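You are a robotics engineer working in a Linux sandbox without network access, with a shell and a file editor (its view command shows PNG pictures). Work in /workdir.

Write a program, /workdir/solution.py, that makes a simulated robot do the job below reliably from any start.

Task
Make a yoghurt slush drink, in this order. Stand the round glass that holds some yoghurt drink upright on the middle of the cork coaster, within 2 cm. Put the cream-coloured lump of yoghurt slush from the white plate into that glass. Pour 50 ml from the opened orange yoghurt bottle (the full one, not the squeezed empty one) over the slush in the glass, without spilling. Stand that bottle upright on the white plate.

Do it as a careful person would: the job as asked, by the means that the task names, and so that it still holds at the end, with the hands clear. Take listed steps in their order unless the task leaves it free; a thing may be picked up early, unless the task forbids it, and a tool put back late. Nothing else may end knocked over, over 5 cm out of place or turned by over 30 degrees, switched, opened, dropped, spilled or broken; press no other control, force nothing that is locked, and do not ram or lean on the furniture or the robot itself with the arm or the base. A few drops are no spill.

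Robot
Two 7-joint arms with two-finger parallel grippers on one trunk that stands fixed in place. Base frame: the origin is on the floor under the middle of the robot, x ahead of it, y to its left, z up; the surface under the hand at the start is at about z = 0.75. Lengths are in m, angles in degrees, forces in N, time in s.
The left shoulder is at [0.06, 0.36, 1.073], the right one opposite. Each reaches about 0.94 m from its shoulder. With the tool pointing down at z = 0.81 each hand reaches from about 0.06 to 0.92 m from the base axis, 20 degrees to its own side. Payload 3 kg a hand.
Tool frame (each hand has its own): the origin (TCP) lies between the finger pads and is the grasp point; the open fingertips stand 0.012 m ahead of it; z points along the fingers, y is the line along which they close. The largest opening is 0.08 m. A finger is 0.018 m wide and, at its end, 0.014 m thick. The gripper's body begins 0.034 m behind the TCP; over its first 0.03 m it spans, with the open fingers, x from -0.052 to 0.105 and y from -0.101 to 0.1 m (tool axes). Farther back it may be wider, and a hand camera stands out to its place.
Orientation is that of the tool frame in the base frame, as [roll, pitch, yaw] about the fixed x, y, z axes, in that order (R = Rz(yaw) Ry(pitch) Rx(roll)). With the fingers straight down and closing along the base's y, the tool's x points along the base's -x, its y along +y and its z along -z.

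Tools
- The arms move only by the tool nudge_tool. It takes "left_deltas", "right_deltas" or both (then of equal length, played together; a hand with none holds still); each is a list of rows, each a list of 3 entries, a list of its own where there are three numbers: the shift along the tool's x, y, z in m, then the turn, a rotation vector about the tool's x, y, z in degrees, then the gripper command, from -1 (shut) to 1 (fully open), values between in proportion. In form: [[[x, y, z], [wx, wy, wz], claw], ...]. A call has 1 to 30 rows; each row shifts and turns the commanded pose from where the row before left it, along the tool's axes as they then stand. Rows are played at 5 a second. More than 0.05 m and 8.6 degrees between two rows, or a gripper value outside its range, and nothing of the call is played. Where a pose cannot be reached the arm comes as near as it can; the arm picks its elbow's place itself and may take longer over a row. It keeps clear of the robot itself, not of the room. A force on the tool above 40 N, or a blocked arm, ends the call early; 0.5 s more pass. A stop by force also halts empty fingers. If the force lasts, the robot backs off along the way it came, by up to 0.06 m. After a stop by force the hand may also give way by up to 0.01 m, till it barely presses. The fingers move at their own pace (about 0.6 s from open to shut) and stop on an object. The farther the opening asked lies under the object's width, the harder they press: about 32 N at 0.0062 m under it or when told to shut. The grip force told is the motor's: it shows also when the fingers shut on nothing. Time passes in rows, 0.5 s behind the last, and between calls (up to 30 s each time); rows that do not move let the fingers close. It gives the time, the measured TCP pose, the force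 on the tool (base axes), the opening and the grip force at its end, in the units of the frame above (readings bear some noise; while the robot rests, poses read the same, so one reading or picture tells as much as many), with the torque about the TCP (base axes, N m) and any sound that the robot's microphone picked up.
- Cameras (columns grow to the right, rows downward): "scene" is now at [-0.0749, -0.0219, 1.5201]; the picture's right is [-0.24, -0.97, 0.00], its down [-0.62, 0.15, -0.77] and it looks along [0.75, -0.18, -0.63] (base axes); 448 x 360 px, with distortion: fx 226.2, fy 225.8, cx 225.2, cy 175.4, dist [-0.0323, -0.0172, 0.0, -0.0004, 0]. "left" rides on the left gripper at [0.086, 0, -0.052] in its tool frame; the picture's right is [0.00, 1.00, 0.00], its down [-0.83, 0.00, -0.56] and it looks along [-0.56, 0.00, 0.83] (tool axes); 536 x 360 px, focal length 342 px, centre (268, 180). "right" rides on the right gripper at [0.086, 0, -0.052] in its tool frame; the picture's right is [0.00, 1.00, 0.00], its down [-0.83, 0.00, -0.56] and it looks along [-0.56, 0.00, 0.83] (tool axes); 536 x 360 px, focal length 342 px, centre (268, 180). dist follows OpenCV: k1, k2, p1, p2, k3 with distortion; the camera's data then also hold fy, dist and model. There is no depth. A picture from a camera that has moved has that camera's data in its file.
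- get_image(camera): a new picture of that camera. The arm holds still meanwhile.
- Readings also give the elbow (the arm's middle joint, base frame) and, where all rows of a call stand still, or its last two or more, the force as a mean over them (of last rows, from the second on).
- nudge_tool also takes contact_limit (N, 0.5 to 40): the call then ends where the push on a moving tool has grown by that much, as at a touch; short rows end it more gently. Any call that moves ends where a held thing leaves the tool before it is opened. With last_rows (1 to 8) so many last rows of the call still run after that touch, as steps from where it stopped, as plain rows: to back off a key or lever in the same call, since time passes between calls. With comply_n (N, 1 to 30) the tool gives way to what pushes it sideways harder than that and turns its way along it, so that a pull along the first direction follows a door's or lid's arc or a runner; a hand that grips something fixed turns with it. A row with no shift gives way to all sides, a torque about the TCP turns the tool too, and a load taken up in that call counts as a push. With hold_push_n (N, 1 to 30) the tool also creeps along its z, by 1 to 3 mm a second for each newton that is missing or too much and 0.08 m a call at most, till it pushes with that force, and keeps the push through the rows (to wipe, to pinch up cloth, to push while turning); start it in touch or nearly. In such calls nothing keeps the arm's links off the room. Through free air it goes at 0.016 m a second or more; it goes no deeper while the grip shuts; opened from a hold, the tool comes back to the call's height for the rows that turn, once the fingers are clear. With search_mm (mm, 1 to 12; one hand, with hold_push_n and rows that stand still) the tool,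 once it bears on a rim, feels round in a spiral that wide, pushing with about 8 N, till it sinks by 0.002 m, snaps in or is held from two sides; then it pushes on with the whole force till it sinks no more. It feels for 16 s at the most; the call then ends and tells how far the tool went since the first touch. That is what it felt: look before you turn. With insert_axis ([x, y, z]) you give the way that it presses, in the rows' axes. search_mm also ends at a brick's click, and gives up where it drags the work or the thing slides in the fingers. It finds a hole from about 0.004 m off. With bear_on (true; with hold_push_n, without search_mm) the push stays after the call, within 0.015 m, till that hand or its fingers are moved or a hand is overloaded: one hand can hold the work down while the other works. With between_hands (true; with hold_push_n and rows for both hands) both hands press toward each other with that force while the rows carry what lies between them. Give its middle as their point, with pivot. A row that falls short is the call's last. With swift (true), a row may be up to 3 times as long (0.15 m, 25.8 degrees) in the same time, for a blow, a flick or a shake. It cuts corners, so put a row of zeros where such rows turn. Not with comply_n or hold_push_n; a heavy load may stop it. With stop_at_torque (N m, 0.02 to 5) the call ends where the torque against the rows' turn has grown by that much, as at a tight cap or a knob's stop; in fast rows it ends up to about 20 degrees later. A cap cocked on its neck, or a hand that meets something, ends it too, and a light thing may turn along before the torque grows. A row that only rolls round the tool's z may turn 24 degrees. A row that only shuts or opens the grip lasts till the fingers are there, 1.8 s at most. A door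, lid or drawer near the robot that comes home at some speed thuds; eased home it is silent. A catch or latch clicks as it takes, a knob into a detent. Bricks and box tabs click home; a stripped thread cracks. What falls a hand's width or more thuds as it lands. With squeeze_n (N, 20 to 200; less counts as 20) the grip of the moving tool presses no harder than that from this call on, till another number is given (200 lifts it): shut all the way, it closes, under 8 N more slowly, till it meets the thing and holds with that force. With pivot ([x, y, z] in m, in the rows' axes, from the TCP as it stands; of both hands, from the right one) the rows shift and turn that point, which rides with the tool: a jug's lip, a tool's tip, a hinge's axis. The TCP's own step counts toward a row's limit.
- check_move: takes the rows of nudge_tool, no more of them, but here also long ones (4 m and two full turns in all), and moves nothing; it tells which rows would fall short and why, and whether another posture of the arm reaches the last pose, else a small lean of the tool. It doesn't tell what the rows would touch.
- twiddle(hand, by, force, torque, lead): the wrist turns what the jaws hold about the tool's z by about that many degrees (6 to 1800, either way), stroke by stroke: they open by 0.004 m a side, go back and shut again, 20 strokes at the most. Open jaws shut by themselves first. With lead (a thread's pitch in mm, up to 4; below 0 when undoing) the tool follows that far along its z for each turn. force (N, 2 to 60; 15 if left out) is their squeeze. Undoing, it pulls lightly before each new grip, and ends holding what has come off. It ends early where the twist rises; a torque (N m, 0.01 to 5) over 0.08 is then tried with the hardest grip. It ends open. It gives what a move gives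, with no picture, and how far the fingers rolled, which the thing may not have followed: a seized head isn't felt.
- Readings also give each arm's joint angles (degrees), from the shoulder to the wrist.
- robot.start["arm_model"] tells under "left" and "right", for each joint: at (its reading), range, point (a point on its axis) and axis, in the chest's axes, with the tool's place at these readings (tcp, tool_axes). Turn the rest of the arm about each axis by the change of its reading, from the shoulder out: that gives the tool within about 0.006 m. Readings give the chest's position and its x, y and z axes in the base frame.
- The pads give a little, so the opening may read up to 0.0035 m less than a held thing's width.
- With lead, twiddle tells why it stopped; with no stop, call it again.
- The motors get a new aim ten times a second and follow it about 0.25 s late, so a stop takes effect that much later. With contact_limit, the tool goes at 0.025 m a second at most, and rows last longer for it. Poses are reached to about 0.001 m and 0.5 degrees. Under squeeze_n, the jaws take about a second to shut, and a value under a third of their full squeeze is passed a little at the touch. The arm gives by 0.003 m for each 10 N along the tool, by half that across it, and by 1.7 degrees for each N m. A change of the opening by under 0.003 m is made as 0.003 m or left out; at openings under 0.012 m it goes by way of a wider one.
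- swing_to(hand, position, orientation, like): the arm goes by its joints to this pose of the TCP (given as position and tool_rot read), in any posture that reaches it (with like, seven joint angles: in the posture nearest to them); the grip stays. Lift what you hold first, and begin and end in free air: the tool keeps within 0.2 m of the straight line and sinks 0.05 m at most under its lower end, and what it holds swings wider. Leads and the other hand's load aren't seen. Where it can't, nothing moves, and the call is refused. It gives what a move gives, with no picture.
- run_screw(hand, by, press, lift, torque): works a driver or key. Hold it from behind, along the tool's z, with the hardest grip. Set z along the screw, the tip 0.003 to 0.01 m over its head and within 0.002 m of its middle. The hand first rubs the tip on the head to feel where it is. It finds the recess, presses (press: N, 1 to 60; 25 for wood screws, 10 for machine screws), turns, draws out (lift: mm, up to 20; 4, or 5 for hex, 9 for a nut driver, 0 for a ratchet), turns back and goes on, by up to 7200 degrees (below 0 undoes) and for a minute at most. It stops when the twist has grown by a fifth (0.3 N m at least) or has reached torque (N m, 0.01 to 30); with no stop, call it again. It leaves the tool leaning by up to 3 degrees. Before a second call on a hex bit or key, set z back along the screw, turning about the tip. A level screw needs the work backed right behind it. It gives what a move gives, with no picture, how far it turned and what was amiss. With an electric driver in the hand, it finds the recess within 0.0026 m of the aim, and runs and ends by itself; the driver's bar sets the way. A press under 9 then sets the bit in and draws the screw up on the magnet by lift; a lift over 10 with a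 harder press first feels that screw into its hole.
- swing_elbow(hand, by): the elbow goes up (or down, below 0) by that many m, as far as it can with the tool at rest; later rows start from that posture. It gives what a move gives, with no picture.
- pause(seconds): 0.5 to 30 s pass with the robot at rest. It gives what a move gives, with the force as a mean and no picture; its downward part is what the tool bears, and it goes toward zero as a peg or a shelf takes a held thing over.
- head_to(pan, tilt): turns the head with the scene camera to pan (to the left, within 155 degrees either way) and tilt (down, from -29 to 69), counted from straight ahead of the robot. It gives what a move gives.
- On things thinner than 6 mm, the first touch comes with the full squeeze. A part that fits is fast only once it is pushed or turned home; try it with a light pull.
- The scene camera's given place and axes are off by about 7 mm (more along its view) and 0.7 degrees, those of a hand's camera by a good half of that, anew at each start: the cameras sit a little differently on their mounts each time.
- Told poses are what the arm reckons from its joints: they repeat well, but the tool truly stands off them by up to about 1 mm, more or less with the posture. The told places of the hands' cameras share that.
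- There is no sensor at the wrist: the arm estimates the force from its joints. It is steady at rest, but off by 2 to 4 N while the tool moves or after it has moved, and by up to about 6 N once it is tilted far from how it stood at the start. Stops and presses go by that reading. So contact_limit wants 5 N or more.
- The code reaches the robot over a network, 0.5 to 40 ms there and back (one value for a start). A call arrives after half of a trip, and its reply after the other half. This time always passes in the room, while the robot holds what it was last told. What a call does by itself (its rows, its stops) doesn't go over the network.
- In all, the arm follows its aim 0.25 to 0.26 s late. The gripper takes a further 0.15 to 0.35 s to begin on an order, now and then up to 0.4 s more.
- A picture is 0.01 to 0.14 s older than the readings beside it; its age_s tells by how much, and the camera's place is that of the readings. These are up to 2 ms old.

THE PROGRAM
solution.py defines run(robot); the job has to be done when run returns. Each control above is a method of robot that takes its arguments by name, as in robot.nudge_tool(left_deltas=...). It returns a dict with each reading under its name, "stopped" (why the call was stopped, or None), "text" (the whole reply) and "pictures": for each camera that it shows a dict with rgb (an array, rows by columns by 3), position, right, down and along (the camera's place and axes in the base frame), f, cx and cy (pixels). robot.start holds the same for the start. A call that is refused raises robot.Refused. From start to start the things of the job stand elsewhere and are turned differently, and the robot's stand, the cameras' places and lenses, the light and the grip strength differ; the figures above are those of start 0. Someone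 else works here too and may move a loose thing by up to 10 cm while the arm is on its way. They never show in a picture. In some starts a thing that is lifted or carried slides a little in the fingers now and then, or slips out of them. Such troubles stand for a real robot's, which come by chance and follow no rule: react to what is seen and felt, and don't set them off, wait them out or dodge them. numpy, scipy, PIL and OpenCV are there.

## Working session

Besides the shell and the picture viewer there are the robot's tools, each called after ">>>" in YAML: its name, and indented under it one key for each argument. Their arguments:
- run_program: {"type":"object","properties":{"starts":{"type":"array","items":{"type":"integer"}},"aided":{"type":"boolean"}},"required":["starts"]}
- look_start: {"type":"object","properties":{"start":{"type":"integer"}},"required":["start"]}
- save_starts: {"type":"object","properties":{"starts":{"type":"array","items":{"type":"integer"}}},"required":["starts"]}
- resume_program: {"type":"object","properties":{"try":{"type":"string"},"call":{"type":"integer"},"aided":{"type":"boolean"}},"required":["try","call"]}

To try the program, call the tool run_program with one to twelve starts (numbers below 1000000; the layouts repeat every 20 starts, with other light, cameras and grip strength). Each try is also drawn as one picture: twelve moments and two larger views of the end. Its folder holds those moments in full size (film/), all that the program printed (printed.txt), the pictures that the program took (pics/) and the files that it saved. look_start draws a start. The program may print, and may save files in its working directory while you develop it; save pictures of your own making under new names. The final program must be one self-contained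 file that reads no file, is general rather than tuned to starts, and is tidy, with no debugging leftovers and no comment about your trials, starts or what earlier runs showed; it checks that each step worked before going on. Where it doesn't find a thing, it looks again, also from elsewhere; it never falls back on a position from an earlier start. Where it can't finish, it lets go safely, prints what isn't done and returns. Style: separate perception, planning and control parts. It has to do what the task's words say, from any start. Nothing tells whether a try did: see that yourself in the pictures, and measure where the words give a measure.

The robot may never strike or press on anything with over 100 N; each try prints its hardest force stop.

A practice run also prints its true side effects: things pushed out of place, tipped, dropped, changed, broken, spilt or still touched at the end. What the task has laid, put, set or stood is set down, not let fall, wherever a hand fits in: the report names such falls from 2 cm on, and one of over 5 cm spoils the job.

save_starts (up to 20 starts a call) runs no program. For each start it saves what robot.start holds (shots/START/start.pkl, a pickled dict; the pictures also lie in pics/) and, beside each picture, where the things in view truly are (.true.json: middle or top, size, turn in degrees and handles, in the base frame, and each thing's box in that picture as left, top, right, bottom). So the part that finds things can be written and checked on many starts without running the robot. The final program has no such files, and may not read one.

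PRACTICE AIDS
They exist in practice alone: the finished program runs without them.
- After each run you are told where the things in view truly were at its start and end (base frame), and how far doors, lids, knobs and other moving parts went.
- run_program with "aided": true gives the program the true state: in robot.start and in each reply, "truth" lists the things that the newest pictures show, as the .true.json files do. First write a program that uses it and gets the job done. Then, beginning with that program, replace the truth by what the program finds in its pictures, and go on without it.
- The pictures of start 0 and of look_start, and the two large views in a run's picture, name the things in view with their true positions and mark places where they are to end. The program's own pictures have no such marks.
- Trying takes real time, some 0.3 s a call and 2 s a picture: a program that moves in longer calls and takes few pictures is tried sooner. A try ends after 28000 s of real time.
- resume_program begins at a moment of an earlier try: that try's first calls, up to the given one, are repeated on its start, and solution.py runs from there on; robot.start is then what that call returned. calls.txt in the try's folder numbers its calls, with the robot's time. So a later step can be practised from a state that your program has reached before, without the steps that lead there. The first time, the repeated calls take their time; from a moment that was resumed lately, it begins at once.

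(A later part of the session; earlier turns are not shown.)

>>> run_program:
  starts: [300,301,302,303,304,305,306,307]
  aided: true

```text
start 300: the program ran to its end; ended at 109 s after 71 calls; force stops 0; side effects: none; picture: runs/043_start300/film.png
truly, at the start (base frame, m): round glass middle [0.852, -0.159, 0.796], turned -90.0 degrees; coaster middle [0.58, 0.002, 0.753], turned 48.0 degrees; lump of yoghurt slush middle [0.49, -0.23, 0.777], turned -90.0 degrees; opened yoghurt bottle middle [0.754, 0.256, 0.799], turned -10.0 degrees; side plate middle [0.49, -0.23, 0.76], turned -90.0 degrees; mug middle [0.57, 0.245, 0.797], turned 110.0 degrees; lid middle [0.735, 0.45, 0.981], turned -78.0 degrees; syrup pump middle [0.918, 0.195, 0.959], slid to -0.0 (shut 0.0, open 0.013); green ice cream ball middle [0.631, -0.388, 0.779], turned -50.0 degrees; blue ice cream ball middle [0.613, -0.42, 0.779], turned -10.0 degrees; green ice cream ball middle [0.668, -0.388, 0.779], turned -90.0 degrees; tall glass middle [0.59, 0.35, 0.825], turned -90.0 degrees; green ice cream ball middle [0.65, -0.395, 0.767], turned 70.0 degrees; blue ice cream ball middle [0.63, -0.408, 0.767], turned 110.0 degrees; small bowl middle [0.65, -0.42, 0.773], turned -90.0 degrees; blue ice cream ball middle [0.687, -0.421, 0.779], turned -130.0 degrees
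truly, at the end (base frame, m): round glass middle [0.579, 0.001, 0.802], turned -60.0 degrees; coaster middle [0.58, 0.002, 0.753], turned 48.0 degrees; lump of yoghurt slush middle [0.49, -0.23, 0.777], turned -90.0 degrees; opened yoghurt bottle middle [0.754, 0.256, 0.799], turned -10.0 degrees; side plate middle [0.49, -0.23, 0.76], turned -90.0 degrees; paper straw middle [0.545, 0.48, 0.858], turned 145.0 degrees; paper straw middle [0.592, 0.482, 0.858], turned 48.0 degrees; paper straw middle [0.573, 0.431, 0.858], turned -84.0 degrees; paper straw middle [0.598, 0.471, 0.858], turned 15.0 degrees; paper straw middle [0.6, 0.457, 0.858], turned -14.0 degrees; paper straw middle [0.597, 0.448, 0.858], turned -26.0 degrees; lid middle [0.735, 0.45, 0.981], turned -78.0 degrees; pint glass middle [0.569, 0.461, 0.825], turned -90.0 degrees
truly, parts that move: syrup pump slides from 0 (shut) to 13 (open) mm: -0 at the start, -0 to -0 on the way, -0 at the end
found glass [-0.6 -0.6]
Trying again: the glass was not seen where it was expected.
Not done: put the slush into the glass; pour 50 ml (0 ml were poured); stand the bottle on the plate; let the drink come to rest.

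start 301: the program ran to its end; ended at 106 s after 69 calls; force stops 0; side effects: none; picture: runs/043_start301/film.png
truly, at the start (base frame, m): round glass middle [0.852, -0.109, 0.796], turned -90.0 degrees; coaster middle [0.35, 0.136, 0.753], turned -92.0 degrees; lump of yoghurt slush middle [0.49, -0.18, 0.777], turned -90.0 degrees; opened yoghurt bottle middle [0.784, 0.063, 0.799], turned -109.0 degrees; side plate middle [0.49, -0.18, 0.76], turned -90.0 degrees; syrup pump middle [0.918, 0.245, 0.959], slid to -0.0 (shut 0.0, open 0.013); mug middle [0.57, 0.295, 0.797], turned 110.0 degrees; lid middle [0.735, 0.5, 0.981], turned -78.0 degrees; crumpled foil lid middle [0.751, 0.132, 0.753], turned -38.0 degrees; foil lid of the white yoghurt bottle middle [0.879, 0.01, 0.846]; tall glass middle [0.59, 0.4, 0.825], turned -90.0 degrees; green ice cream ball middle [0.631, -0.338, 0.779], turned -50.0 degrees; blue ice cream ball middle [0.613, -0.37, 0.779], turned -10.0 degrees; green ice cream ball middle [0.668, -0.338, 0.779], turned -90.0 degrees; green ice cream ball middle [0.668, -0.402, 0.779], turned -170.0 degrees; blue ice cream ball middle [0.687, -0.371, 0.779], turned -130.0 degrees
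truly, at the end (base frame, m): round glass middle [0.349, 0.136, 0.802], turned -17.0 degrees; coaster middle [0.35, 0.136, 0.753], turned -92.0 degrees; lump of yoghurt slush middle [0.49, -0.18, 0.777], turned -90.0 degrees; opened yoghurt bottle middle [0.784, 0.063, 0.799], turned -109.0 degrees; side plate middle [0.49, -0.18, 0.76], turned -90.0 degrees; paper straw middle [0.592, 0.532, 0.858], turned 48.0 degrees; paper straw middle [0.598, 0.521, 0.858], turned 15.0 degrees; paper straw middle [0.6, 0.507, 0.858], turned -14.0 degrees; lid middle [0.735, 0.5, 0.981], turned -78.0 degrees; pint glass middle [0.57, 0.511, 0.825], turned -90.0 degrees
truly, parts that move: syrup pump slides from 0 (shut) to 13 (open) mm: -0 at the start, -0 to -0 on the way, -0 at the end
found coaster [ 0.4 -2.4]
Trying again: the coaster was not seen where it was expected.
Not done: put the slush into the glass; pour 50 ml (0 ml were poured); stand the bottle on the plate; let the drink come to rest.

start 302: the program ran to its end; ended at 122 s after 83 calls; force stops 0; side effects: none; picture: runs/043_start302/film.png
truly, at the start (base frame, m): round glass middle [0.802, -0.159, 0.796], turned -90.0 degrees; coaster middle [0.565, 0.09, 0.753], turned -61.0 degrees; lump of yoghurt slush middle [0.44, -0.23, 0.777], turned -90.0 degrees; opened yoghurt bottle middle [0.706, -0.084, 0.799], turned 86.0 degrees; side plate middle [0.44, -0.23, 0.76], turned -90.0 degrees; mug middle [0.52, 0.245, 0.797], turned 110.0 degrees; tall glass middle [0.54, 0.35, 0.825], turned -90.0 degrees; green ice cream ball middle [0.581, -0.388, 0.779], turned -50.0 degrees; blue ice cream ball middle [0.563, -0.42, 0.779], turned -10.0 degrees; green ice cream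 ball middle [0.618, -0.388, 0.779], turned -90.0 degrees; green ice cream ball middle [0.618, -0.452, 0.779], turned -170.0 degrees; paper straw middle [0.522, 0.431, 0.858], turned -84.0 degrees; lid middle [0.685, 0.45, 0.981], turned -78.0 degrees; blue ice cream ball middle [0.637, -0.421, 0.779], turned -130.0 degrees; crumpled foil lid middle [0.701, 0.082, 0.753], turned -38.0 degrees; paper straw middle [0.535, 0.435, 0.858], turned -50.0 degrees
truly, at the end (base frame, m): round glass middle [0.567, 0.089, 0.802], turned -58.0 degrees; coaster middle [0.565, 0.09, 0.753], turned -61.0 degrees; lump of yoghurt slush middle [0.44, -0.23, 0.777], turned -90.0 degrees; opened yoghurt bottle middle [0.706, -0.084, 0.799], turned 86.0 degrees; side plate middle [0.44, -0.23, 0.76], turned -90.0 degrees; paper straw middle [0.495, 0.48, 0.858], turned 145.0 degrees; paper straw middle [0.542, 0.482, 0.858], turned 48.0 degrees; paper straw middle [0.522, 0.431, 0.858], turned -84.0 degrees; paper straw middle [0.548, 0.471, 0.858], turned 15.0 degrees; paper straw middle [0.535, 0.435, 0.858], turned -50.0 degrees; paper straw middle [0.55, 0.457, 0.858], turned -14.0 degrees; paper straw middle [0.547, 0.449, 0.858], turned -26.0 degrees; lid middle [0.685, 0.45, 0.981], turned -78.0 degrees; pint glass middle [0.519, 0.461, 0.825], turned -90.0 degrees
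truly, parts that move: syrup pump slides from 0 (shut) to 13 (open) mm: -0 at the start, -0 to -0 on the way, -0 at the end; cold key of the frother slides from 0 (shut) to 2 (open) mm: -0 at the start, -0 to -0 on the way, -0 at the end
Trying again: the coaster was not seen in its place from close by.
found coaster [-0.8 -0.7]
Trying again: the coaster was not seen where it was expected.
Not done: put the slush into the glass; pour 50 ml (0 ml were poured); stand the bottle on the plate; let the drink come to rest.

start 303: the program ran to its end; ended at 118 s after 82 calls; force stops 0; side effects: none; picture: runs/043_start303/film.png
truly, at the start (base frame, m): round glass middle [0.852, -0.109, 0.796], turned -90.0 degrees; coaster middle [0.746, 0.036, 0.753], turned 170.0 degrees; lump of yoghurt slush middle [0.49, -0.18, 0.777], turned -90.0 degrees; opened yoghurt bottle middle [0.514, 0.131, 0.799], turned 5.0 degrees; side plate middle [0.49, -0.18, 0.76], turned -90.0 degrees; mug middle [0.57, 0.295, 0.797], turned 110.0 degrees; blue ice cream ball middle [0.613, -0.37, 0.779], turned -10.0 degrees; green ice cream ball middle [0.631, -0.338, 0.779], turned -50.0 degrees; green ice cream ball middle [0.668, -0.338, 0.779], turned -90.0 degrees; green ice cream ball middle [0.668, -0.402, 0.779], turned -170.0 degrees; blue ice cream ball middle [0.63, -0.358, 0.767], turned 110.0 degrees; small bowl middle [0.65, -0.37, 0.773], turned -90.0 degrees; green ice cream ball middle [0.628, -0.383, 0.767], turned 150.0 degrees; blue ice cream ball middle [0.687, -0.371, 0.779], turned -130.0 degrees; green ice cream ball middle [0.65, -0.371, 0.767], turned -90.0 degrees; green ice cream ball middle [0.65, -0.345, 0.767], turned 70.0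 degrees
truly, at the end (base frame, m): round glass middle [0.745, 0.036, 0.802], turned -75.0 degrees; coaster middle [0.746, 0.036, 0.753], turned 170.0 degrees; lump of yoghurt slush middle [0.49, -0.18, 0.777], turned -90.0 degrees; opened yoghurt bottle middle [0.514, 0.131, 0.799], turned 5.0 degrees; side plate middle [0.49, -0.18, 0.76], turned -90.0 degrees; paper straw middle [0.545, 0.53, 0.858], turned 145.0 degrees; paper straw middle [0.592, 0.532, 0.858], turned 48.0 degrees; paper straw middle [0.598, 0.521, 0.858], turned 15.0 degrees; paper straw middle [0.6, 0.507, 0.858], turned -14.0 degrees; lid middle [0.735, 0.5, 0.981], turned -78.0 degrees; pint glass middle [0.57, 0.511, 0.825], turned -90.0 degrees
truly, parts that move: syrup pump slides from 0 (shut) to 13 (open) mm: -0 at the start, -0 to -0 on the way, -0 at the end; cold key of the frother slides from 0 (shut) to 2 (open) mm: -0 at the start, -0 to -0 on the way, -0 at the end
Trying again: the glass was not seen in its place from close by.
found glass [0.5 0.1]
Trying again: the glass was not seen where it was expected.
Not done: put the slush into the glass; pour 50 ml (0 ml were poured); stand the bottle on the plate; let the drink come to rest.

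start 304: the program ran to its end; ended at 137 s after 94 calls; force stops 0; side effects: none; picture: runs/043_start304/film.png
truly, at the start (base frame, m): round glass middle [0.802, -0.009, 0.796], turned -90.0 degrees; coaster middle [0.649, -0.069, 0.753], turned 41.0 degrees; lump of yoghurt slush middle [0.44, -0.08, 0.777], turned -90.0 degrees; opened yoghurt bottle middle [0.617, 0.128, 0.799], turned 119.0 degrees; side plate middle [0.44, -0.08, 0.76], turned -90.0 degrees; mug middle [0.52, 0.395, 0.797], turned 110.0 degrees; green ice cream ball middle [0.618, -0.238, 0.779], turned -90.0 degrees; blue ice cream ball middle [0.637, -0.271, 0.779], turned -130.0 degrees; green ice cream ball middle [0.581, -0.238, 0.779], turned -50.0 degrees; green ice cream ball middle [0.618, -0.302, 0.779], turned -170.0 degrees; small bowl middle [0.6, -0.27, 0.773], turned -90.0 degrees; green ice cream ball middle [0.621, -0.258, 0.767], turned 30.0 degrees; green ice cream ball middle [0.6, -0.27, 0.767], turned -90.0 degrees; blue ice cream ball middle [0.621, -0.282, 0.767], turned -10.0 degrees; green ice cream ball middle [0.6, -0.245, 0.767], turned 70.0 degrees; blue ice cream ball middle [0.58, -0.258, 0.767], turned 110.0 degrees
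truly, at the end (base frame, m): round glass middle [0.648, -0.069, 0.802], turned -90.0 degrees; coaster middle [0.649, -0.069, 0.753], turned 41.0 degrees; lump of yoghurt slush middle [0.439, -0.081, 0.777], turned -87.0 degrees; opened yoghurt bottle middle [0.617, 0.128, 0.799], turned 119.0 degrees; side plate middle [0.44, -0.08, 0.76], turned -90.0 degrees; paper straw middle [0.495, 0.63, 0.858], turned 145.0 degrees; paper straw middle [0.522, 0.581, 0.858], turned -84.0 degrees; paper straw middle [0.535, 0.585, 0.858], turned -50.0 degrees; lid middle [0.685, 0.6, 0.981], turned -78.0 degrees; paper straw middle [0.542, 0.632, 0.858], turned 48.0 degrees; paper straw middle [0.55, 0.607, 0.858], turned -14.0 degrees; paper straw middle [0.548, 0.621, 0.858], turned 15.0 degrees; pint glass middle [0.519, 0.611, 0.825], turned -90.0 degrees; tall glass middle [0.54, 0.5, 0.825], turned -90.0 degrees
truly, parts that move: syrup pump slides from 0 (shut) to 13 (open) mm: -0 at the start, -0 to -0 on the way, -0 at the end
found lump of slush [2.1 1.7]
Trying again: the lump of slush was not seen where it was expected.
Not done: put the slush into the glass; pour 50 ml (0 ml were poured); stand the bottle on the plate; let the drink come to rest.

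start 305: the program ran to its end; ended at 699 s after 393 calls; force stops 0; side effects: none; picture: runs/043_start305/film.png
truly, at the start (base frame, m): round glass middle [0.802, -0.059, 0.796], turned -90.0 degrees; coaster middle [0.658, -0.002, 0.753], turned 41.0 degrees; lump of yoghurt slush middle [0.44, -0.13, 0.777], turned -90.0 degrees; opened yoghurt bottle middle [0.703, 0.109, 0.799], turned -171.0 degrees; side plate middle [0.44, -0.13, 0.76], turned -90.0 degrees; syrup pump middle [0.868, 0.295, 0.959], slid to -0.0 (shut 0.0, open 0.013); green ice cream ball middle [0.618, -0.352, 0.779], turned -170.0 degrees; blue ice cream ball middle [0.563, -0.32, 0.779], turned -10.0 degrees; blue ice cream ball middle [0.637, -0.321, 0.779], turned -130.0 degrees; green ice cream ball middle [0.581, -0.288, 0.779], turned -50.0 degrees; green ice cream ball middle [0.618, -0.288, 0.779], turned -90.0 degrees; small bowl middle [0.6, -0.32, 0.773], turned -90.0 degrees; green ice cream ball middle [0.599, -0.345, 0.767], turned -50.0 degrees; green ice cream ball middle [0.578, -0.333, 0.767], turned 150.0 degrees; green ice cream ball middle [0.6, -0.32, 0.767], turned -90.0 degrees; blue ice cream ball middle [0.621, -0.332, 0.767], turned -10.0 degrees
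truly, at the end (base frame, m): round glass middle [0.659, -0.004, 0.802], turned -73.0 degrees; coaster middle [0.658, -0.002, 0.753], turned 41.0 degrees; lump of yoghurt slush middle [0.44, -0.13, 0.777], turned -90.0 degrees; opened yoghurt bottle middle [0.54, -0.065, 0.799], turned 28.0 degrees; side plate middle [0.44, -0.13, 0.76], turned -90.0 degrees; paper straw middle [0.542, 0.582, 0.858], turned 48.0 degrees; paper straw middle [0.548, 0.571, 0.858], turned 15.0 degrees; paper straw middle [0.55, 0.557, 0.858], turned -14.0 degrees; pint glass middle [0.52, 0.561, 0.825], turned -90.0 degrees; tall glass middle [0.54, 0.45, 0.825], turned -90.0 degrees
truly, parts that move: syrup pump slides from 0 (shut) to 13 (open) mm: -0 at the start, -0 to -0 on the way, -0 at the end; cold key of the frother slides from 0 (shut) to 2 (open) mm: -0 at the start, -0 to -0 on the way, -0 at the end
found opened bottle [-2.1 -1.6]
Trying again: the drink in the bottle could not be seen.
Trying again: the right arm did not get through a move (stopped in row 5 (right hand): the held thing left the tool; the commanded pose is now the measured one).
found opened bottle [-2.8 -0.9]
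Stopped: there were too many setbacks.
Not done: pour 50 ml (0 ml were poured); stand the bottle on the plate; let the drink come to rest.

start 306: the program ran to its end; ended at 688 s after 372 calls; force stops 0; side effects: none; picture: runs/043_start306/film.png
truly, at the start (base frame, m): round glass middle [0.802, -0.109, 0.796], turned -90.0 degrees; coaster middle [0.368, 0.17, 0.753], turned -121.0 degrees; lump of yoghurt slush middle [0.44, -0.18, 0.777], turned -90.0 degrees; opened yoghurt bottle middle [0.779, 0.166, 0.799], turned 56.0 degrees; side plate middle [0.44, -0.18, 0.76], turned -90.0 degrees; syrup pump middle [0.868, 0.245, 0.959], slid to -0.0 (shut 0.0, open 0.013); mug middle [0.52, 0.295, 0.797], turned 110.0 degrees; crumpled foil lid middle [0.701, 0.132, 0.753], turned -38.0 degrees; lid middle [0.685, 0.5, 0.981], turned -78.0 degrees; tall glass middle [0.54, 0.4, 0.825], turned -90.0 degrees; foil lid of the white yoghurt bottle middle [0.829, 0.01, 0.846]; paper straw middle [0.523, 0.481, 0.858], turned -84.0 degrees; vanilla syrup bottle middle [0.885, 0.245, 0.838], turned -90.0 degrees; green ice cream ball middle [0.581, -0.338, 0.779], turned -50.0 degrees; blue ice cream ball middle [0.563, -0.37, 0.779], turned -10.0 degrees; paper straw middle [0.55, 0.507, 0.858], turned -14.0 degrees
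truly, at the end (base frame, m): round glass middle [0.369, 0.169, 0.802], turned -45.0 degrees; coaster middle [0.368, 0.17, 0.753], turned -121.0 degrees; lump of yoghurt slush middle [0.44, -0.18, 0.777], turned -90.0 degrees; opened yoghurt bottle middle [0.409, -0.029, 0.799], turned 57.0 degrees; side plate middle [0.44, -0.18, 0.76], turned -90.0 degrees; paper straw middle [0.495, 0.53, 0.858], turned 145.0 degrees; paper straw middle [0.542, 0.532, 0.858], turned 48.0 degrees; paper straw middle [0.548, 0.521, 0.858], turned 15.0 degrees; lid middle [0.685, 0.5, 0.981], turned -78.0 degrees; paper straw middle [0.55, 0.507, 0.858], turned -14.0 degrees; pint glass middle [0.52, 0.511, 0.825], turned -90.0 degrees
truly, parts that move: syrup pump slides from 0 (shut) to 13 (open) mm: -0 at the start, -0 to -0 on the way, -0 at the end; cold key of the frother slides from 0 (shut) to 2 (open) mm: -0 at the start, -0 to -0 on the way, -0 at the end
found opened bottle [-0.7 -1.3]
Trying again: the opened bottle was not seen where it was expected.
Stopped: there were too many setbacks.
Not done: pour 50 ml (0 ml were poured); stand the bottle on the plate; let the drink come to rest.

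start 307: the program ran to its end; ended at 218 s after 147 calls; force stops 1, the hardest at 40 N; side effects: yoghurt open is still touched; picture: runs/043_start307/film.png
truly, at the start (base frame, m): round glass middle [0.802, -0.009, 0.796], turned -90.0 degrees; coaster middle [0.556, 0.094, 0.753], turned -130.0 degrees; lump of yoghurt slush middle [0.44, -0.08, 0.777], turned -90.0 degrees; opened yoghurt bottle middle [0.744, 0.119, 0.799], turned -90.0 degrees; side plate middle [0.44, -0.08, 0.76], turned -90.0 degrees; green ice cream ball middle [0.618, -0.238, 0.779], turned -90.0 degrees; green ice cream ball middle [0.581, -0.238, 0.779], turned -50.0 degrees; blue ice cream ball middle [0.637, -0.271, 0.779], turned -130.0 degrees; blue ice cream ball middle [0.563, -0.27, 0.779], turned -10.0 degrees; green ice cream ball middle [0.618, -0.302, 0.779], turned -170.0 degrees; small bowl middle [0.6, -0.27, 0.773], turned -90.0 degrees; green ice cream ball middle [0.6, -0.245, 0.767], turned 70.0 degrees; green ice cream ball middle [0.621, -0.258, 0.767], turned 30.0 degrees; green ice cream ball middle [0.6, -0.27, 0.767], turned -90.0 degrees; blue ice cream ball middle [0.58, -0.258, 0.767], turned 110.0 degrees; blue ice cream ball middle [0.621, -0.282, 0.767], turned -10.0 degrees
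truly, at the end (base frame, m): round glass middle [0.555, 0.094, 0.802], turned -74.0 degrees; coaster middle [0.556, 0.094, 0.753], turned -130.0 degrees; lump of yoghurt slush middle [0.44, -0.08, 0.777], turned -90.0 degrees; opened yoghurt bottle middle [0.555, 0.075, 0.896], turned 86.0 degrees; side plate middle [0.44, -0.08, 0.76], turned -90.0 degrees; crumpled foil lid middle [0.701, 0.232, 0.753], turned -38.0 degrees; foil lid of the white yoghurt bottle middle [0.829, 0.11, 0.846]; white yoghurt bottle middle [0.826, 0.109, 0.799], turned 110.0 degrees; foil lid of the dark blue yoghurt bottle middle [0.859, 0.052, 0.846]; dark blue yoghurt bottle middle [0.856, 0.052, 0.799], turned 99.0 degrees; mug middle [0.52, 0.395, 0.797], turned 110.0 degrees; foil lid of the frosted yoghurt bottle middle [0.889, 0.099, 0.846]; green ice cream ball middle [0.581, -0.238, 0.779], turned -50.0 degrees; green ice cream ball middle [0.618, -0.238, 0.779], turned -90.0 degrees; frosted yoghurt bottle middle [0.886, 0.099, 0.799], turned 100.0 degrees; green ice cream ball middle [0.6, -0.245, 0.767], turned 70.0 degrees
truly, parts that move: syrup pump slides from 0 (shut) to 13 (open) mm: -0 at the start, -0 to -0 on the way, -0 at the end
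Trying again: the right arm did not get through a move (stopped in row 5 (right hand): the held thing left the tool; the commanded pose is now the measured one).
found glass [0.4 1.1]
Trying again: the right arm did not get through a move (stopped in row 5 (right hand): the held thing left the tool; the commanded pose is now the measured one).
found glass [0.9 0.9]
Trying again: the right arm did not get through a move (stopped in row 5 (right hand): the held thing left the tool; the commanded pose is now the measured one).
found opened bottle [-1.6 -1.3]
found plate [ 0.3 -0.2]
Trying again: the plate was not seen where it was expected.
Stopped: the right arm did not get through a move (stopped in row 7 (right hand): the force on the tool passed its limit at 40 N (the readings are from after the stop); the commanded pose is now the measured one).
Not done: pour 50 ml (0 ml were poured); stand the bottle on the plate; let the drink come to rest.
```

```bash
cd /workdir && wc -l src/*.py && cat src/e_job.py
```

```text
  185 src/a_head.py
  344 src/b_perception.py
  335 src/c_planning.py
  135 src/d_control.py
  463 src/e_job.py
   52 src/z_dev.py
 1514 total
# ======================================================================================
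# The job
# ======================================================================================

SURVEY_HEIGHT = TABLE + 0.45
SURVEY_STATIONS = {
    "left": ((0.42, 0.48, 72), (0.66, 0.46, 82), (0.66, 0.20, 82)),
    "right": ((0.42, -0.12, 72), (0.66, -0.16, 82))}
PARKING = {"left": np.array([0.36, 0.56, SURVEY_HEIGHT]), "right": np.array([0.36, -0.56, SURVEY_HEIGHT])}


class Job:
    """Takes the steps of the job in their order, checks each, and takes it up again after a setback."""

    def __init__(self, robot):
        self.start = robot.start
        self.body = Body(robot)
        self.arms = {hand: Arm(self.body, hand) for hand in HANDS}
        self.cameras = {hand: HandCamera(robot.start, hand) for hand in HANDS}
        self.world = self.planner = None
        self.arm = None
        self.load = None
        self.safe_place = self.let_go_over = None
        self.lump_in = False
        self.gauge_headings = HEADINGS
        self.mouth = None
        self.drink_depth = None
        self.fill = None
        self.poured = 0.0
        self.pouring_over = False
        self.dips = 0
        self.at_rest = False

    # ---- the order of the work

    def work(self):
        self.survey()
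        step = self.next_step()
        for _ in range(40):
            if not step:
                return
            try:
                step()
                step = self.next_step()
            except Setback as setback:
                print(f"Trying again: {setback}.")
                step = self.recover
            except NoWay as no_way:
                if not self.load:
                    raise
                print(f"Taking another grip: {no_way}.")
                step = self.put_back
        raise Failure("there were too many setbacks")

    def next_step(self):
        held = self.load and self.load.kind
        if held is GLASS:
            return lambda: self.stand_on(COASTER)
        if self.load is GRIPS[BOTTLE] and self.pouring_over:
            return lambda: self.stand_on(PLATE)
        if self.load is BOTTLE_FROM_ABOVE or (held and not self.stands_on(GLASS, COASTER, 0.02)):
            return self.put_back
        if held:
            return self.put_lump_in if held is LUMP else self.pour
        if not self.lump_in and LUMP not in self.world.feet:
            return self.check_lump
        if not self.stands_on(GLASS, COASTER, 0.018 if self.lump_in else 0.007):
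            return lambda: self.pick(GRIPS[GLASS], [self.standing(GRIPS[GLASS], self.world.seat_on(COASTER))])
        if self.fill is None:
            return lambda: self.with_room(self.gauge)
        if not self.lump_in:
            return lambda: self.pick(GRIPS[LUMP], [self.dropping_in()])
        if not (self.pouring_over and self.stands_on(BOTTLE, PLATE, 0.03)):
            return lambda: self.with_room(self.fetch_bottle)
        return None if self.at_rest else self.settle

    def stands_on(self, kind, base, within):
        feet = self.world.feet if self.world else {}
        return kind in feet and gap(feet[kind], feet[base]) < within

    def left_undone(self):
        steps = {
            "stand the glass on the coaster": self.stands_on(GLASS, COASTER, 0.02),
            "put the slush into the glass": self.lump_in,
            f"pour {PORTION_ML:.0f} ml ({self.poured:.0f} ml were poured)": abs(self.poured - PORTION_ML) < 7.5,
            "stand the bottle on the plate": self.stands_on(BOTTLE, PLATE, 0.04),
            "let the drink come to rest": self.at_rest}
        return [step for step, done in steps.items() if not done]

    # ---- looking

    def survey(self):
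        """Look over the table with both hands' cameras: find the things of the job and map all others."""
        for arm in self.arms.values():
            arm.go([np.r_[arm.pose[:2], SURVEY_HEIGHT, arm.pose[3:]], np.r_[PARKING[arm.hand], arm.pose[3:]]], BRISK)
        views, points = [], []
        for shift in (0.0, 0.05):
            for hand in HANDS:
                for first, middle, last in self.survey_with(self.arms[hand], shift):
                    views += [first, middle, last]
                    points.append(stereo_points(middle, [first, last]))
            feet = {kind: agree([find(view, kind, TABLE) for view in views]) for kind in KINDS if kind is not LUMP}
            if feet[PLATE] is not None:
                feet[LUMP] = agree([find(view, LUMP, TABLE + PLATE.seat, feet[PLATE], PLATE.radius) for view in views])
            missing = [kind.name for kind in KINDS if feet.get(kind) is None]
            if not missing:
                self.world = World(feet, np.vstack(points))
                self.planner = Planner(self.start, self.world)
                return
        raise Failure("the " + " and the ".join(missing) + " could not be found")

    def survey_with(self, arm, shift):
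        """Three views, close together, from each of a hand's stations."""
        home, pictures = arm.pose, []
        for x, y, pitch in SURVEY_STATIONS[arm.hand]:
            for dx, dy in ((0, 0), (0, -0.06), (-0.06, -0.06)):
                arm.go(np.r_[x + dx - shift, y + dy - 2 * shift, SURVEY_HEIGHT, home[3], pitch], BRISK)
                pictures.append(self.body.picture(arm.hand))
        arm.go(home, BRISK)
        camera = self.cameras[arm.hand]
        camera.calibrate(pictures)
        views = [camera.view(picture) for picture in pictures]
        return list(zip(views[::3], views[1::3], views[2::3]))

    def view(self, kind):
        """A new view of a thing, without what may hide a part of it: the load, and the things that stand on it."""
        feet = {other: foot for other, foot in self.world.feet.items() if kind.seat and other in GRIPS}
        if self.load:
            feet[self.load.kind] = self.arm.tool()[0] - (self.load.height + 0.003) * UP
        blockers = [other.hull(foot) for other, foot in feet.items()]
        return self.cameras[self.arm.hand].view(self.body.picture(self.arm.hand), self.arm.opening, blockers)

    def spot(self, kind, view, within):
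        """Look for a thing around the place where it was last seen."""
        last, cover = self.world.feet[kind], 0.4 if kind.seat else 0.65
        sighting = find(view, kind, last[2], last, within, cover)
        if sighting and not kind.seat and abs(self.world.seat(sighting.foot) - last[2]) > 0.001:
            sighting = find(view, kind, self.world.seat(sighting.foot), sighting.foot, 0.02, cover)
        return sighting

    def confirm(self, kind):
        """Take a thing's exact place from a new view, and give that view. Search if it isn't where it was."""
        view = self.view(kind)
        sighting = self.spot(kind, view, 0.015)
        if not (sighting and sighting.score > 0.4):
            self.search(kind, self.world.feet[kind])
            raise Setback(f"the {kind.name} was not seen where it was expected")
        self.world.feet[kind] = sighting.foot
        return view

    def recheck(self, kind, retreat):
        """Make sure from close by that a thing is still in its place; else back off."""
        sighting = self.spot(kind, self.view(kind), 0.012)
        if not (sighting and sighting.score > 0.25 and gap(sighting.foot, self.world.feet[kind]) < 0.01):
            self.go(retreat)
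            raise Setback(f"the {kind.name} was not seen in its place from close by")

    def search(self, kind, around):
        """Look for a thing from several places around the one where it should be."""
        self.world.feet[kind] = around
        sightings = []
        for dx, dy in ((0, 0), (0, 1), (0, -1), (-1, 0), (1, 0), (-1, 2), (-1, -2), (1, 2), (1, -2), (-2, 0), (2, 0)):
            point = around + [0.09 * dx, 0.09 * dy, kind.height]
            stage = Stage(lambda heading, pitch: look_pose(point, heading, pitch, 0.34)[None], None, self.load,
                          (self.arm.pose[4], 80))
            plan = self.best_plan([stage])
            if plan:
                self.go(plan.route)
                sightings.append(self.spot(kind, self.view(kind), 0.3))
                foot = agree(sightings)
                if foot is not None:
                    self.world.feet[kind] = foot
                    return
        raise Failure(f"the {kind.name} could not be found again")

    # ---- getting there

    @staticmethod
    def standing(grip, foot):
        return Stage(lambda heading, pitch: stand_leg(grip, foot, heading, pitch), grip.kind, grip)

    def dropping_in(self):
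        return Stage(lambda heading, pitch: drop_in_leg(self.world.feet[GLASS], heading, pitch), GLASS, GRIPS[LUMP])

    def pouring(self):
        glass, tilt = self.world.feet[GLASS], tilt_that_keeps(self.fill - 1.3 * PORTION_ML)
        return Stage(lambda heading, pitch: pour_leg(glass, nominal_mouth(pitch), heading, pitch, tilt),
                     GLASS, GRIPS[BOTTLE])

    def plans(self, arm, stages):
        return self.planner.plans(arm.hand, arm.pose, arm.joints, stages)

    def best_plan(self, stages):
        """The best plan that the robot says it can follow, or None. After a no, unlike plans are tried first."""
        plans, refused = self.plans(self.arm, stages), []
        while plans and len(refused) < 15:
            plan = min(plans, key=lambda one: one.cost + sum(np.mean(one.choices == no.choices) for no in refused))
            if self.arm.can_follow(plan.path):
                return plan
            plans.remove(plan)
            refused.append(plan)
        return None

    def arms_for(self, stages):
        """The arms that could do these stages, best first."""
        if self.load:
            return [self.arm]
        plans = {arm: self.plans(arm, stages) for arm in self.arms.values()}
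        able = [arm for arm in plans if plans[arm]]
        return sorted(able, key=lambda arm: plans[arm][0].cost + 0.3 * (arm is not self.arm))

    def set_out(self, stages):
        """Go to where the first stage begins. Gives its heading and pitch."""
        for arm in self.arms_for(stages):
            if self.arm not in (None, arm):
                self.park()
            self.arm = arm
            plan = self.best_plan(stages) or (self.load and self.best_plan(stages[:1]))
            if plan:
                self.go(plan.route)
                return plan.choices[0]
        raise NoWay(f"no clear way was found to work with the {stages[0].target.name}")

    def park(self):
        stage = Stage(lambda heading, pitch: np.r_[PARKING[self.arm.hand], heading, pitch][None], pitches=(90,))
        plan = self.best_plan([stage])
        self.go(plan.route if plan else np.r_[self.arm.pose[:2], SURVEY_HEIGHT, self.arm.pose[3:]])

    def go(self, poses):
        for pose in np.atleast_2d(poses):
            self.arm.go(pose, GENTLE if self.load else BRISK)
            if self.load and not self.holds(self.load):
                raise Setback(f"the {self.load.kind.name} slipped out of the fingers")

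    # ---- taking and putting down

    def holds(self, grip):
        return abs(self.arm.opening - grip.width) < 0.008

    def below(self, place):
        """Where a thing comes to stand under a place."""
        return np.r_[place[:2], self.world.seat(place)]

    def let_go(self):
        self.load, self.let_go_over = None, self.below(self.arm.pose)
        self.arm.open()

    def recover(self):
        """After a setback, bring an empty hand up. If it has lost its load, find where that has come to stand."""
        self.body.pause(1.5)
        lost = self.load and self.load.kind
        if lost and self.holds(self.load):
            return
        if lost:
            self.let_go()
        if lost in (GLASS, BOTTLE):
            self.world.feet[lost] = self.let_go_over
        self.go(raised(self.arm.pose, max(0.0, TABLE + 0.17 - self.arm.pose[2])))
        self.arm.open()
        if lost in (GLASS, BOTTLE):
            self.search(lost, self.let_go_over)

    def pick(self, grip, later_stages):
        kind = grip.kind

        def leg(heading, pitch):
            return pick_leg(grip, self.world.feet[kind], heading, pitch)

        heading, pitch = self.set_out([Stage(leg, kind, None, grip.pitches)] + later_stages)
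        self.confirm(kind)
        look, over, grasp, lifted = leg(heading, pitch)
        self.go(over)
        self.recheck(kind, look)
        touched = self.arm.feel_toward(grasp, 0.004, 8.0)
        if not touched:
            self.arm.close(grip.force)
        if touched or not self.holds(grip):
            self.arm.open()
            self.go([over, look])
            raise Setback(f"the fingers did not get hold of the {kind.name}")
        self.load, self.safe_place, self.mouth = grip, self.world.feet.pop(kind), nominal_mouth(pitch)
        self.go(lifted)

    def stand_on(self, base):
        kind = self.load.kind
        heading, pitch = self.set_out([self.standing(self.load, self.world.seat_on(base))])
        self.confirm(base)
        leg = stand_leg(self.load, self.world.seat_on(base), heading, pitch)
        self.go(leg[1])
        self.recheck(base, leg[0])
        self.set_down(leg)
        self.confirm(kind)
        self.confirm(base)

    def set_down(self, leg):
        """Lower the load till it stands, let go and draw back."""
        _, near, down, over, look = leg
        self.go(near)
        for _ in range(4):
            height = self.arm.pose[2]
            touched = self.arm.feel_toward(raised(down, -0.012))
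            if not touched or self.arm.pose[2] < down[2] + 0.003 or self.arm.pose[2] > height - 0.002:
                break
        self.world.feet[self.load.kind] = self.below(down)
        self.let_go()
        self.go([raised(over, max(0.0, self.arm.pose[2] - down[2])), look])

    def put_lump_in(self):
        heading, pitch = self.set_out([self.dropping_in()])
        self.confirm(GLASS)
        look, near, low, clear, _ = drop_in_leg(self.world.feet[GLASS], heading, pitch)
        self.go(near)
        self.recheck(GLASS, look)
        self.arm.feel_toward(low)
        self.let_go()
        self.go([clear, look])

    def check_lump(self):
        """The lump has left the fingers: see whether it is in the glass, and if not, find where it lies."""
        rim = self.world.feet[GLASS] + GLASS.height * UP
        if gap(self.let_go_over, rim) < GLASS.radius + LUMP.radius:
            self.set_out([Stage(lambda heading, pitch: look_pose(rim, heading, pitch)[None], GLASS, None, (90, 98))])
            self.lump_in = shows_slush(self.confirm(GLASS), self.world.feet[GLASS])
        if not self.lump_in:
            self.search(LUMP, self.let_go_over)

    # ---- pouring

    def with_room(self, step):
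        """Take a step with the bottle. If it is too hemmed in for that, take it from above to stand it in the open."""
        try:
            step()
        except NoWay:
            place = self.world.open_place()
            self.pick(BOTTLE_FROM_ABOVE, [self.standing(BOTTLE_FROM_ABOVE, place)])
            self.safe_place = place

    def gauge(self):
        """See how full the bottle is. Where glare hides the drink, the next look is from another side."""
        mouth = self.world.feet[BOTTLE] + BOTTLE.height * UP
        stage = Stage(lambda heading, pitch: look_pose(mouth, heading, pitch, 0.17, 45)[None], BOTTLE, None,
                      (107,), self.gauge_headings)
        heading, _ = self.set_out([stage])
        self.drink_depth = gauge_bottle(self.view(BOTTLE), mouth)
        if self.drink_depth is None:
            others = [other for other in self.gauge_headings if direction(other) @ direction(heading) < 0.9]
            self.gauge_headings = others or HEADINGS
            self.search(BOTTLE, self.world.feet[BOTTLE])
            raise Setback("the drink in the bottle could not be seen")
        self.fill = bottle_holds(self.drink_depth)

    def fetch_bottle(self):
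        pouring = [] if self.pouring_over else [self.pouring()]
        self.pick(GRIPS[BOTTLE], pouring + [self.standing(GRIPS[BOTTLE], self.world.seat_on(PLATE))])

    def pour(self):
        """Tilt the bottle just so far that the portion runs out; add to it if the level shows that it fell short."""
        heading, pitch = self.set_out([self.pouring(), self.standing(self.load, self.world.seat_on(PLATE))])
        self.confirm(GLASS)
        above = self.arm.pose
        self.go(pour_pose(self.world.feet[GLASS], self.mouth, heading, pitch, 0))
        self.check_grip()
        self.recheck(GLASS, above)
        rest = self.fill - PORTION_ML
        for _ in range(3):
            tipped = self.tip(heading, pitch, tilt_that_keeps(rest))
            depth = find_level(*self.look_into_bottle())
            if depth:
                self.drink_depth, self.poured = depth, self.fill - bottle_holds(depth)
            elif tipped:
                print("The level in the bottle did not show; the amount is reckoned from the tilt.")
                self.poured = PORTION_ML
            if self.poured > 0.85 * PORTION_ML:
                break
            if tipped:
                rest -= min(PORTION_ML - self.poured, 0.4 * PORTION_ML)
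        self.pouring_over = True

    def look_into_bottle(self):
        """A view into the held bottle once the drink is still, and where its mouth should be."""
        self.body.pause(2.0)
        place, axes = self.arm.tool()
        return self.cameras[self.arm.hand].view(self.body.picture(self.arm.hand), None), place + axes @ self.mouth

    def check_grip(self):
        """See where the bottle's mouth is in the hand. If the bottle has slid far, stand it down for a new grip."""
        mouth = find_mouth(*self.look_into_bottle(), self.drink_depth)
        if mouth is not None:
            place, axes = self.arm.tool()
            self.mouth = (mouth - place) @ axes
            if mouth[2] - place[2] < BOTTLE.height - self.load.height - 0.009:
                self.put_back()
                raise Setback("the bottle has slid in the fingers")

    def tip(self, heading, pitch, tilt):
        """Tilt the bottle over the glass, let it run, and right it again. Tells whether the tilt was reached."""
        def poses(first, last):
            return [pour_pose(self.world.feet[GLASS], self.mouth, heading, pitch, angle)
                    for angle in np.linspace(first, last, 30)]

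        try:
            self.arm.sweep(poses(0, 18), GENTLE)
            self.arm.sweep(poses(18, tilt), POURING)
            self.body.pause(2.5)
        except Setback as setback:
            print(f"Breaking off the pour: {setback}.")
        reached = self.arm.pose[4] - pitch
        self.arm.sweep(poses(reached, 0), GENTLE)
        if not self.holds(self.load):
            raise Setback("the bottle slipped out of the fingers")
        return reached > tilt - 1

    # ---- ending

    def settle(self):
        """See whether the drink has come to rest. If the slush keeps rocking in it, steady it with the fingertips."""
        def leg(heading, pitch):
            return dip_leg(self.world.feet[GLASS], heading, pitch)

        heading, pitch = self.set_out([Stage(leg, GLASS, None, (90,))])
        self.body.pause(2.0)
        first = self.confirm(GLASS)
        self.body.pause(0.5)
        self.at_rest = not shows_sloshing(first, self.view(GLASS), self.world.feet[GLASS])
        if self.at_rest:
            return
        if self.dips == 4:
            raise Failure("the slush does not come to rest")
        self.dips += 1
        look, near, low, deep, *_ = leg(heading, pitch)
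        self.arm.close(GRIPS[LUMP].force)
        self.go(low)
        if not self.arm.feel_toward(deep, 0.004):
            self.body.pause(4.0)
        self.arm.feel_toward(raised(self.arm.pose, 0.01), 0.001)
        self.go([near, look])
        self.arm.open()

    def put_back(self):
        """Stand the load in its safe place or, if there is no way there, straight below."""
        plan = self.best_plan([self.standing(self.load, self.safe_place)])
        if plan:
            self.go(plan.route)
        foot = self.safe_place if plan else self.below(self.arm.pose)
        self.set_down(stand_leg(self.load, foot, *self.arm.pose[3:]))

    def finish(self):
        """Put back whatever is still held, and bring the hand clear."""
        if self.load:
            self.put_back()
        if self.arm:
            self.park()


def run(robot):
    job = Job(robot)
    for part in (job.work, job.finish):
        try:
            part()
        except Exception as trouble:
            print(f"Stopped: {trouble}.")
    undone = job.left_undone()
    print("Not done: " + "; ".join(undone) + "." if undone else f"Done; {job.poured:.0f} ml were poured.")
```

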